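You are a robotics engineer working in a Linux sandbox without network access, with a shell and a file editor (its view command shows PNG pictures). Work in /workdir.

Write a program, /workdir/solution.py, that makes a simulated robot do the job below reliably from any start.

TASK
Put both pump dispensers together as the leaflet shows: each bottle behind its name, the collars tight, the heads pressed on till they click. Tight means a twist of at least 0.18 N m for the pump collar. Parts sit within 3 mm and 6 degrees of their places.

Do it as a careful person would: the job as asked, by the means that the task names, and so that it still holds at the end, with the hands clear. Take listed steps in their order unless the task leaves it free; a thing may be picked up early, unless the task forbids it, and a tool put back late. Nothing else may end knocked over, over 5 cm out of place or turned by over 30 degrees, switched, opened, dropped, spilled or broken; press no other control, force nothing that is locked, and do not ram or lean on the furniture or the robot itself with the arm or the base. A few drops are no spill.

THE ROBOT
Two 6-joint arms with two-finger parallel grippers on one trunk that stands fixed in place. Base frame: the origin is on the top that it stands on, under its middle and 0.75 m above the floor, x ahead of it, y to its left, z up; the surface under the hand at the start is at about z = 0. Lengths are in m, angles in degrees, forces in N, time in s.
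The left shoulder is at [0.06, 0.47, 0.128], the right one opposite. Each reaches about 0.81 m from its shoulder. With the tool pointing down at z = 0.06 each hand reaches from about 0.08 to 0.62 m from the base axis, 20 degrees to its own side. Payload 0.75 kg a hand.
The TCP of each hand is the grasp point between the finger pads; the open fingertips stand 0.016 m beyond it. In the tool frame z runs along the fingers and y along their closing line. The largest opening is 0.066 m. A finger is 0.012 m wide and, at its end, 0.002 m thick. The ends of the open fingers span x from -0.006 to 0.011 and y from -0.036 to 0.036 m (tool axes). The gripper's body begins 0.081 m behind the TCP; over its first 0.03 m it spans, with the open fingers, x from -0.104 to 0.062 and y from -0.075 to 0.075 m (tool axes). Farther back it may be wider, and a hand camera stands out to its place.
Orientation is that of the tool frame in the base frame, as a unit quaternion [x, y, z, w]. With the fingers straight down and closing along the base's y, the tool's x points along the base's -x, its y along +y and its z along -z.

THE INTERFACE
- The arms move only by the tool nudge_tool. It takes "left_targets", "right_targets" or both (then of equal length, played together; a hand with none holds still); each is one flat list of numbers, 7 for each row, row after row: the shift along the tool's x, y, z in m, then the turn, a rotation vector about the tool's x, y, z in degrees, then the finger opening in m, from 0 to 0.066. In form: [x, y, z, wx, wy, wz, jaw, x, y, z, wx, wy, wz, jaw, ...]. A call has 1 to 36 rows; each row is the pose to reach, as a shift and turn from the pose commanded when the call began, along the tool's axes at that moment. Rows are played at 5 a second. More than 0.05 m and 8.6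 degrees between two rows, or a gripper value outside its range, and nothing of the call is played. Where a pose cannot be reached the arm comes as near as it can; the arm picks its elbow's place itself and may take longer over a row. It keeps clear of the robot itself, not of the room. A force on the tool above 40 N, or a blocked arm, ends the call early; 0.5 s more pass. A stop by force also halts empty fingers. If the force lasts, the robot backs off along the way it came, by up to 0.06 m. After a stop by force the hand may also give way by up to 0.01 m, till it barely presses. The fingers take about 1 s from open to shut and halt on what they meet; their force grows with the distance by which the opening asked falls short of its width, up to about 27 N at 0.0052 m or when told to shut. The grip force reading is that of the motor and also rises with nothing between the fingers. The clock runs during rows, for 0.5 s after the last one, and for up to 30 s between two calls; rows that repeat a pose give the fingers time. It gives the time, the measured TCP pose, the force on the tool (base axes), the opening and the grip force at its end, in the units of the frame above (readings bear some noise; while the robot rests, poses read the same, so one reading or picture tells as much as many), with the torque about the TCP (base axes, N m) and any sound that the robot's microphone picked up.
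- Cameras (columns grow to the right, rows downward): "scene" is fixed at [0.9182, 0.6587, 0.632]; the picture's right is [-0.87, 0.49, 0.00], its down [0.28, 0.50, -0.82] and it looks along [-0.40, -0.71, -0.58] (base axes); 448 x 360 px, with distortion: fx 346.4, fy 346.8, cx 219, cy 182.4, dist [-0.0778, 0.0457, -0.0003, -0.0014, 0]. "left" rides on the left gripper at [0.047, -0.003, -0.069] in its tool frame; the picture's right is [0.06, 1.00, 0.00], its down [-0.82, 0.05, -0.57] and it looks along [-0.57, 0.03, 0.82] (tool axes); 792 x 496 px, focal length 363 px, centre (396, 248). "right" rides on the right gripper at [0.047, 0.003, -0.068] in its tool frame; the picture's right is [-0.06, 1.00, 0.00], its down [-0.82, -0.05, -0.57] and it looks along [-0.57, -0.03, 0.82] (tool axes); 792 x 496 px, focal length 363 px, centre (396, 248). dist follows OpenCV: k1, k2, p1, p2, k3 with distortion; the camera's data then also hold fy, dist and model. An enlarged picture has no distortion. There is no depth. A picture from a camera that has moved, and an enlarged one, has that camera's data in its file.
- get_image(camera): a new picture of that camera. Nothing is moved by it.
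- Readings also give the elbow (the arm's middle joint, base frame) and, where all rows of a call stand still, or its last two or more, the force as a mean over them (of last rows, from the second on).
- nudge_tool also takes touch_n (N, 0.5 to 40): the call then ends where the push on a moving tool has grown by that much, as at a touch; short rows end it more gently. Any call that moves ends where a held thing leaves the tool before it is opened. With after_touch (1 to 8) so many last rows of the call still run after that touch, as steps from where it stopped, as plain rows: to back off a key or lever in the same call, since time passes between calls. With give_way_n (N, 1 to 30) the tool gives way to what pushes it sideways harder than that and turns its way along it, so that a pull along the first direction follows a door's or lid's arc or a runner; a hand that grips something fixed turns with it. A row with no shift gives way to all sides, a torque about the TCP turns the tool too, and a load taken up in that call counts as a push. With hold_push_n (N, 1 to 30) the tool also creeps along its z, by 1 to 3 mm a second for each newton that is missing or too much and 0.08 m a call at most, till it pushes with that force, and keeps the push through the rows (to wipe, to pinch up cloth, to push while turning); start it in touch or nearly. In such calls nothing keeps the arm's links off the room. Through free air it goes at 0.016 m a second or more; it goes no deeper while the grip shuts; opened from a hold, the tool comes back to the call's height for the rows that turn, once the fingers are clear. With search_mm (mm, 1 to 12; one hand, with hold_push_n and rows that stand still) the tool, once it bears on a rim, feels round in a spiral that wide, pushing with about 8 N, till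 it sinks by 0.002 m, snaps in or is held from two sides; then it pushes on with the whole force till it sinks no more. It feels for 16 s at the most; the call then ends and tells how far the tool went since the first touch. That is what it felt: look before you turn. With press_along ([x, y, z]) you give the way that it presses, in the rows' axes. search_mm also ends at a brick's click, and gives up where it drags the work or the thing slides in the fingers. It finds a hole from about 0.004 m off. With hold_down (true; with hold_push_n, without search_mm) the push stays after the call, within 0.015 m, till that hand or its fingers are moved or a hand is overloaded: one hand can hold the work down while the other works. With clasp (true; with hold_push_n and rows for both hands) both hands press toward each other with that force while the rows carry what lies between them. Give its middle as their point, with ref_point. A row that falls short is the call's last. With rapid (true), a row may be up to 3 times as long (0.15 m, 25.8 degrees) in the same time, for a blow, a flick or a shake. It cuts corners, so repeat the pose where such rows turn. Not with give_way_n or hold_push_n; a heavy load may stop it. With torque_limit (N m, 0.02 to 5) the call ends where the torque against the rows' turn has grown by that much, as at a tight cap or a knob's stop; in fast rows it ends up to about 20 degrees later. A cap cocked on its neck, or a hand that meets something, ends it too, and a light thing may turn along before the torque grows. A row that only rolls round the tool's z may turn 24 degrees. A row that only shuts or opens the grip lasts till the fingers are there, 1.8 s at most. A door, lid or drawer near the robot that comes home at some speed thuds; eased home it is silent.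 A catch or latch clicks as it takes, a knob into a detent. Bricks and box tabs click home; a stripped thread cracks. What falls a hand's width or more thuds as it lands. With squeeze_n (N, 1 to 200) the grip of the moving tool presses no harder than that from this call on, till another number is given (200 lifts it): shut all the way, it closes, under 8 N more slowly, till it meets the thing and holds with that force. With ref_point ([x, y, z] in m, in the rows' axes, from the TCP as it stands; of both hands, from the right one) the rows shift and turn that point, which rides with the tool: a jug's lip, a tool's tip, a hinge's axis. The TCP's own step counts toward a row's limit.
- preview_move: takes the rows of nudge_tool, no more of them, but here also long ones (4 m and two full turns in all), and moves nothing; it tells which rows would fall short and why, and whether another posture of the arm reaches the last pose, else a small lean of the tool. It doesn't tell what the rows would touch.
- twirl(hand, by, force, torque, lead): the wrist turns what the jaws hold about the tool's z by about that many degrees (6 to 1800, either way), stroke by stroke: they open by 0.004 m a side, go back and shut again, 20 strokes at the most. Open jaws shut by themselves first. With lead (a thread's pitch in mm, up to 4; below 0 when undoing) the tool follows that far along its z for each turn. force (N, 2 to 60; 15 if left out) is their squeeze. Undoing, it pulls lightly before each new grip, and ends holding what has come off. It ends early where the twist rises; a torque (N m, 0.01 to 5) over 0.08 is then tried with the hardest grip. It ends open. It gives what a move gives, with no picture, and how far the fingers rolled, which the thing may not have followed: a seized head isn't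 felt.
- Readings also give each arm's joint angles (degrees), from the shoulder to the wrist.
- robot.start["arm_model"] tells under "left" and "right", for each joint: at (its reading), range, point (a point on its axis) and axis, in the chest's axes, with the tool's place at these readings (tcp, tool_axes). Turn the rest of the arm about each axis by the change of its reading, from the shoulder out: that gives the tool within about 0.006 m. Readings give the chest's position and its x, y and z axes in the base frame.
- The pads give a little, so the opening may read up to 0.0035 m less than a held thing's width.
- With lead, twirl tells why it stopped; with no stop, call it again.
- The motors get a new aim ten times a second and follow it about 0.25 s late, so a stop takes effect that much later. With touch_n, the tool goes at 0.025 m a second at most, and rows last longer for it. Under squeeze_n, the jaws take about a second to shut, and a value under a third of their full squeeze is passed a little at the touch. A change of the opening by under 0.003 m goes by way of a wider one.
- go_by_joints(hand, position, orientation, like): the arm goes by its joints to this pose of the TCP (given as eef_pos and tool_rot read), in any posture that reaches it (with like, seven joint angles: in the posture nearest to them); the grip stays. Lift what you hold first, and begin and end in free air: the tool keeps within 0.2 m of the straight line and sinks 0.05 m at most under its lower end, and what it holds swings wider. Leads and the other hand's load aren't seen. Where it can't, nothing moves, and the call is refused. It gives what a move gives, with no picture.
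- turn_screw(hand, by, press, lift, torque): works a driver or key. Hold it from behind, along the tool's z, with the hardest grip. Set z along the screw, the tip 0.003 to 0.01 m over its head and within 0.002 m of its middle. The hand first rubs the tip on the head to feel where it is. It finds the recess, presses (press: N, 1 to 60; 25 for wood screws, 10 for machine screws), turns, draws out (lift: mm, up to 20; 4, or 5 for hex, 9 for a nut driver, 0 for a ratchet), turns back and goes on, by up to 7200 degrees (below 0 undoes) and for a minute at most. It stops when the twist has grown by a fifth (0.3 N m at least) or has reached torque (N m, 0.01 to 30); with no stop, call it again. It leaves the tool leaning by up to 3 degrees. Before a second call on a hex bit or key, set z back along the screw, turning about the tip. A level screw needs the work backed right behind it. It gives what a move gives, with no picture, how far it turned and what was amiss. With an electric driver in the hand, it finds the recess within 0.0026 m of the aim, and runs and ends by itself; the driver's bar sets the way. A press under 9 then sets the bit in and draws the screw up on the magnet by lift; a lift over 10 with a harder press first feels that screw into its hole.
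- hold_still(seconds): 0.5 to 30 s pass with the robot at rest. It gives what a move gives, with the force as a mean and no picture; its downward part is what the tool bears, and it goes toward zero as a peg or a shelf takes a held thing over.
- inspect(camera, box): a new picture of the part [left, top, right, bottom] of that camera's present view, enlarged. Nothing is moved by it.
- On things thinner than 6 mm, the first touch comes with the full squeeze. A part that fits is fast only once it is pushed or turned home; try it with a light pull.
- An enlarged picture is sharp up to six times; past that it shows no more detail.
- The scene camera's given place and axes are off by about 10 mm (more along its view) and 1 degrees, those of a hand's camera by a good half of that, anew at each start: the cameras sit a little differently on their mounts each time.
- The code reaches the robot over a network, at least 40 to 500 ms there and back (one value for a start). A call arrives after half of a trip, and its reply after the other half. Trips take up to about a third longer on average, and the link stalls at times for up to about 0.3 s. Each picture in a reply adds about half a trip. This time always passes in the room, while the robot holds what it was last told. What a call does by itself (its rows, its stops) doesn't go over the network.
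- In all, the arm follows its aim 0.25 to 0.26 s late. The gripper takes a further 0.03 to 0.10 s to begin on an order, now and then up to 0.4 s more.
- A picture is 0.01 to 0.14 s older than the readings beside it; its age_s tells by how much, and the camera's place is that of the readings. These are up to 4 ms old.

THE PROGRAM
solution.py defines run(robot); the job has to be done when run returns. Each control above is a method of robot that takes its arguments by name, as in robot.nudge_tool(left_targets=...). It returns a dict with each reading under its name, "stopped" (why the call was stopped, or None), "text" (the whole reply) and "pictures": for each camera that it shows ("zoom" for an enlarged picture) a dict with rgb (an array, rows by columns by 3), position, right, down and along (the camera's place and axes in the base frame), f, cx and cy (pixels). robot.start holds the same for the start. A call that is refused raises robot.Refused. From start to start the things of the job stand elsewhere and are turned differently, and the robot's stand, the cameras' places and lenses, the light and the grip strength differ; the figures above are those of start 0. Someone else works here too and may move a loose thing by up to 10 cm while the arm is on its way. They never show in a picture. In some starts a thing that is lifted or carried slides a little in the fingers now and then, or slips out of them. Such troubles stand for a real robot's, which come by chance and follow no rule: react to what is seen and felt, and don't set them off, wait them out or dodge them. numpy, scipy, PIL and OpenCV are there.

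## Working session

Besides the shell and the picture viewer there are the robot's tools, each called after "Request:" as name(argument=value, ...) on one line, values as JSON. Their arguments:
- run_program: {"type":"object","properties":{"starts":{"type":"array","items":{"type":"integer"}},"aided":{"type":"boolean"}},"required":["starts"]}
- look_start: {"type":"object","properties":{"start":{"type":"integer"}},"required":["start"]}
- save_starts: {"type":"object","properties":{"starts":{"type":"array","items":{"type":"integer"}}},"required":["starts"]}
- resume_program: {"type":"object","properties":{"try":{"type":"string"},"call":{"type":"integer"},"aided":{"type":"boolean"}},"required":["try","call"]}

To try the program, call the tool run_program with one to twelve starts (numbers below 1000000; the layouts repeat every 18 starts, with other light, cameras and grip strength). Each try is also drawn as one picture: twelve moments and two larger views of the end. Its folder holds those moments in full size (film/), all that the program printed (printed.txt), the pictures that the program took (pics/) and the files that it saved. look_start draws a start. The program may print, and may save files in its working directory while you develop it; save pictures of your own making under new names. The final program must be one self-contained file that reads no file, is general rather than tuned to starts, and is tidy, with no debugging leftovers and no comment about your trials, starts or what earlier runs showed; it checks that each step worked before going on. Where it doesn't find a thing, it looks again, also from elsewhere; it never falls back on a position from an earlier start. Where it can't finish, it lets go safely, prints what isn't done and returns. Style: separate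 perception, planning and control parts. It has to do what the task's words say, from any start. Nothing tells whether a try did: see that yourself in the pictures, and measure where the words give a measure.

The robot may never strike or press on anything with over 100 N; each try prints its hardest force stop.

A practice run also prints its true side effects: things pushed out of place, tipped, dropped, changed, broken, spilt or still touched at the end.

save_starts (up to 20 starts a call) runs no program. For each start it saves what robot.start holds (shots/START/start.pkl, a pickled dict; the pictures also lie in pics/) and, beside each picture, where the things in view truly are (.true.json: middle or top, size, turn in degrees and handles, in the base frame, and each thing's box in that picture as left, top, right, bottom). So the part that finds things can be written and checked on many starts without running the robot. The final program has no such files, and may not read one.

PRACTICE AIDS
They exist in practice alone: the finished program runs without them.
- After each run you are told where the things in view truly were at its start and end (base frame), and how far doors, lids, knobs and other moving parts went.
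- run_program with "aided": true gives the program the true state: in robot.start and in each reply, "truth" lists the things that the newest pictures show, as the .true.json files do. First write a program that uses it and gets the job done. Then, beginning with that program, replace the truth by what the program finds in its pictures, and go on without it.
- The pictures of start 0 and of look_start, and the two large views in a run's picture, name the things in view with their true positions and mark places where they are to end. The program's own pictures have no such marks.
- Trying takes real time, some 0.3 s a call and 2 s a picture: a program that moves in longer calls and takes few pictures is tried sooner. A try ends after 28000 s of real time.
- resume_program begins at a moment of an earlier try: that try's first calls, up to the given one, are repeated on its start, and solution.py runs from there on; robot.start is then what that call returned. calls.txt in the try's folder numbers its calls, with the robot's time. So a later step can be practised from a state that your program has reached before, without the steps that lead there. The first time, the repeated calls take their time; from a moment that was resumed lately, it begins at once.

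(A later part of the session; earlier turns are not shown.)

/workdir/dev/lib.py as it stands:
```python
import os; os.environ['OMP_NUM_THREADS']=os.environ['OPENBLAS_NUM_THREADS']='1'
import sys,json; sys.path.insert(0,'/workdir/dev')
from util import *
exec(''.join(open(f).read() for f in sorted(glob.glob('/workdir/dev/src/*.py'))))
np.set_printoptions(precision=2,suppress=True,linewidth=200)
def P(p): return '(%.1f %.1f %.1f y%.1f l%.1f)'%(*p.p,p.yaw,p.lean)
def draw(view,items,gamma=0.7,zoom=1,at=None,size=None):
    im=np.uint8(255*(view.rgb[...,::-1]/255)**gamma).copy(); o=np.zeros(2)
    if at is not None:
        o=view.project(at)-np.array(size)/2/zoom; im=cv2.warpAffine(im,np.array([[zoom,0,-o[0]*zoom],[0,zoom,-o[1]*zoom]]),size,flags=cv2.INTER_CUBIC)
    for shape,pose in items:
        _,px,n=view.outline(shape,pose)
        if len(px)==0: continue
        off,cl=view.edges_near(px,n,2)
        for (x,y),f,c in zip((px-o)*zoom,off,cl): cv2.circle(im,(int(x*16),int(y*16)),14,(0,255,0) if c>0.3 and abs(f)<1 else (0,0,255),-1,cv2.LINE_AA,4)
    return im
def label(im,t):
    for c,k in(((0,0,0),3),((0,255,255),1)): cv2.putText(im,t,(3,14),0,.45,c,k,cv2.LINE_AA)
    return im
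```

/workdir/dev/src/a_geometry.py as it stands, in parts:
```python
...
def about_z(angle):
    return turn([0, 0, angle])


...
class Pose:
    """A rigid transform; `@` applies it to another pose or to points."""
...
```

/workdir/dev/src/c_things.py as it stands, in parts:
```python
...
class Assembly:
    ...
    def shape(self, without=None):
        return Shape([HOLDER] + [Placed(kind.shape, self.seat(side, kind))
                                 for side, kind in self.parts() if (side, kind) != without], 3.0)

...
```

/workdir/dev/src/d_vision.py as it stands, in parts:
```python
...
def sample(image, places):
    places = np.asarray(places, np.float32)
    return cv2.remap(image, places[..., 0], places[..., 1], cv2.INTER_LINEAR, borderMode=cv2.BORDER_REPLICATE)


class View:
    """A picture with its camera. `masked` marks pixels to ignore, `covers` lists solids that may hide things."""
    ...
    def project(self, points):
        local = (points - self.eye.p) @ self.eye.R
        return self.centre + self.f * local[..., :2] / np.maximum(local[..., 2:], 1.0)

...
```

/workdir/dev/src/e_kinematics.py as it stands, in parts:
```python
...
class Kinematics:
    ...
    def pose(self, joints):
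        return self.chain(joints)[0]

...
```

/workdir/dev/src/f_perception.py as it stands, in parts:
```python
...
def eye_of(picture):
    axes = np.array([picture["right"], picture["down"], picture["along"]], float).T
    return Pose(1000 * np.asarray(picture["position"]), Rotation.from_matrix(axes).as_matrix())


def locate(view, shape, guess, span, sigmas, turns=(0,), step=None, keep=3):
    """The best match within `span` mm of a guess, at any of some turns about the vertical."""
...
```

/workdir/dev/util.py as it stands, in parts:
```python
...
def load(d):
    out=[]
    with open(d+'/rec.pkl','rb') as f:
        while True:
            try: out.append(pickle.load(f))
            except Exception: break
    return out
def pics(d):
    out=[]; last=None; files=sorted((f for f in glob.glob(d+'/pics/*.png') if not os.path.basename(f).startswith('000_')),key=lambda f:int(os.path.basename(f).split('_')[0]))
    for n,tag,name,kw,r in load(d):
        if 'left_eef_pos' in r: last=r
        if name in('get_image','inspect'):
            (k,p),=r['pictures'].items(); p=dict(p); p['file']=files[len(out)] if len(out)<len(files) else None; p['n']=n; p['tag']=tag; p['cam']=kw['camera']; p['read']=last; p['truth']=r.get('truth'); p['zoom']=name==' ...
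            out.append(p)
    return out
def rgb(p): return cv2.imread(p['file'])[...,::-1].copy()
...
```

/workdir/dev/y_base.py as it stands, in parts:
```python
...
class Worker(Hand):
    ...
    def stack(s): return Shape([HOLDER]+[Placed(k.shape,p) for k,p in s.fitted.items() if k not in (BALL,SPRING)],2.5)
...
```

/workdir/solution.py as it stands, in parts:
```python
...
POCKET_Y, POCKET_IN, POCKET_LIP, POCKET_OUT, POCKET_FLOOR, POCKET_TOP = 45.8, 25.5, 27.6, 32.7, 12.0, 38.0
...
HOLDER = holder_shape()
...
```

View /tmp/a.png

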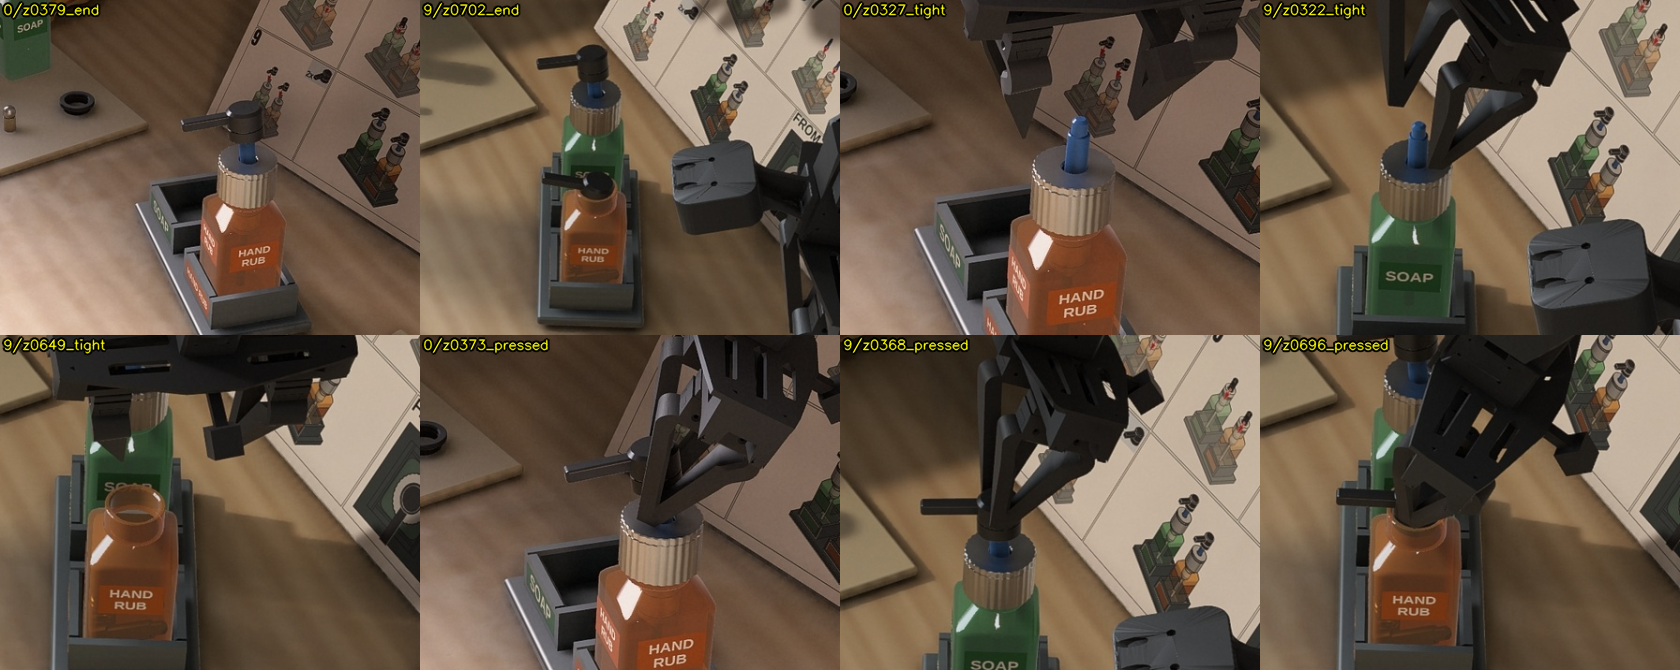

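```bash
cd /workdir/dev; cat > /tmp/t.py <<'E'
from lib import *
for n in range(18):
    s=pickle.load(open(f'/workdir/shots/{n}/start.pkl','rb')); p=s['pictures']['scene']; T=json.load(open(f'/workdir/shots/{n}/pics/000_scene.true.json'))['things']
    h=[t for t in T if 'holder' in t['name']]
    print(n,np.array(p['position'])*1000,round(p['f']),p['rgb'].shape,[(t['centre'][:2],t['yaw']-90) for t in h],[t['name'] for t in T if not any(k in t['name'] for k in('pump','bottle','seal','ball','holder'))])
print(p.keys())
for p in pics('/workdir/runs/014_start0'):
    if p['zoom'] and p['n']==379:
        p['rgb']=rgb(p); print({k:v for k,v in p.items() if k not in('rgb','read','truth')},p['rgb'].shape)
        v=View(p,eye_of(p)); m=locate(v,HOLDER,Pose((451,5,0),about_z(-15)),45,(20,20,20,2,2,3),(-3,0,3),step=2); print(P(m.pose),m.score,m.count)
        ys,zs=np.meshgrid(np.arange(-90,90,.2),np.arange(45,0,-.2)); pts=np.stack([0*ys+POCKET_OUT,ys,zs],-1)
        im=sample(v.rgb,v.project(m.pose@pts))[...,::-1].copy()
        for z in range(0,45,10): cv2.line(im,(0,int((45-z)*5)),(40,int((45-z)*5)),(0,255,255))
        for y in range(-90,90,10): cv2.line(im,(int((y+90)*5),0),(int((y+90)*5),10),(0,255,255))
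        d=draw(v,[(HOLDER,m.pose)]); d=cv2.resize(d,(900,d.shape[0]*900//d.shape[1])); cv2.imwrite('/tmp/a.png',np.vstack([im,d[300:]]))
E
python3 /tmp/t.py 2>&1 || (cp /tmp/t.py t.py; python3 t.py)
```

```text
Traceback (most recent call last):
  File "/tmp/t.py", line 1, in <module>
    from lib import *
ModuleNotFoundError: No module named 'lib'
0 [918.2 658.7 632. ] 346 (360, 448, 3) [([0.451, 0.005], -15.0)] []
1 [ 823.7 -561.2  862.3] 318 (360, 448, 3) [([0.43, 0.028], 25.0)] ['dispenser leaflet', 'checked towel']
2 [ 960.2 -392.5  977. ] 315 (360, 448, 3) [([0.558, -0.02], 33.0)] []
3 [1104.7 -465.9  736.1] 344 (360, 448, 3) [([0.619, -0.003], 18.0)] []
4 [983.6 964.7 854.2] 451 (360, 448, 3) [([0.532, 0.038], -2.0)] []
5 [1272.7 -334.6 1243.6] 451 (360, 448, 3) [([0.445, -0.021], 38.0)] []
6 [885.6 721.2 630.6] 354 (360, 448, 3) [([0.432, 0.022], 30.0)] []
7 [ 872.1 -547.5  889.6] 297 (360, 448, 3) [([0.493, 0.004], -13.0)] []
8 [1252.1  779.8  783.4] 451 (360, 448, 3) [([0.502, 0.001], -6.0)] []
9 [ 905.5  850.1 1000.3] 447 (360, 448, 3) [([0.427, -0.011], -26.0)] []
10 [1190.9  356.3  648.6] 343 (360, 448, 3) [([0.506, -0.009], -14.0)] []
11 [915.7 415.3 845. ] 336 (360, 448, 3) [([0.522, -0.065], -2.0)] []
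12 [1034.2  554.4 1030.4] 421 (360, 448, 3) [([0.455, -0.012], 21.0)] []
13 [1014.1  603.  1037.5] 420 (360, 448, 3) [([0.593, -0.055], 16.0)] []
14 [1105.2  472.8  719. ] 353 (360, 448, 3) [([0.619, -0.062], -10.0)] []
15 [1117.4 -519.   640. ] 354 (360, 448, 3) [([0.614, -0.045], 6.0)] []
16 [ 762.6 -519.5  939.1] 325 (360, 448, 3) [([0.547, 0.015], 0.0)] ['dispenser leaflet']
17 [1094.  -482.6  767.7] 343 (360, 448, 3) [([0.535, -0.008], 2.0)] []
dict_keys(['position', 'right', 'down', 'along', 'f', 'cx', 'cy', 'fy', 'dist', 'model', 'age_s', 'rgb'])
{'position': array([0.92, 0.66, 0.63]), 'right': array([-0.87,  0.49,  0.  ]), 'down': array([ 0.28,  0.5 , -0.82]), 'along': array([-0.4 , -0.71, -0.58]), 'f': 1371.9, 'cx': 111.9, 'cy': 204.7, 'age_s': 0.136, 'file': '/workdir/runs/014_start0/pics/425_zoom.png', 'n': 379, 'tag': '', 'cam': 'scene', 'zoom': True} (358, 448, 3)
(454.0 20.6 4.9 y-14.9 l0.4) 0.4841519867133096 355[ WARN:0@2.352] global loadsave.cpp:1063 imwrite_ Unsupported depth image for selected encoder is fallbacked to CV_8U.
```

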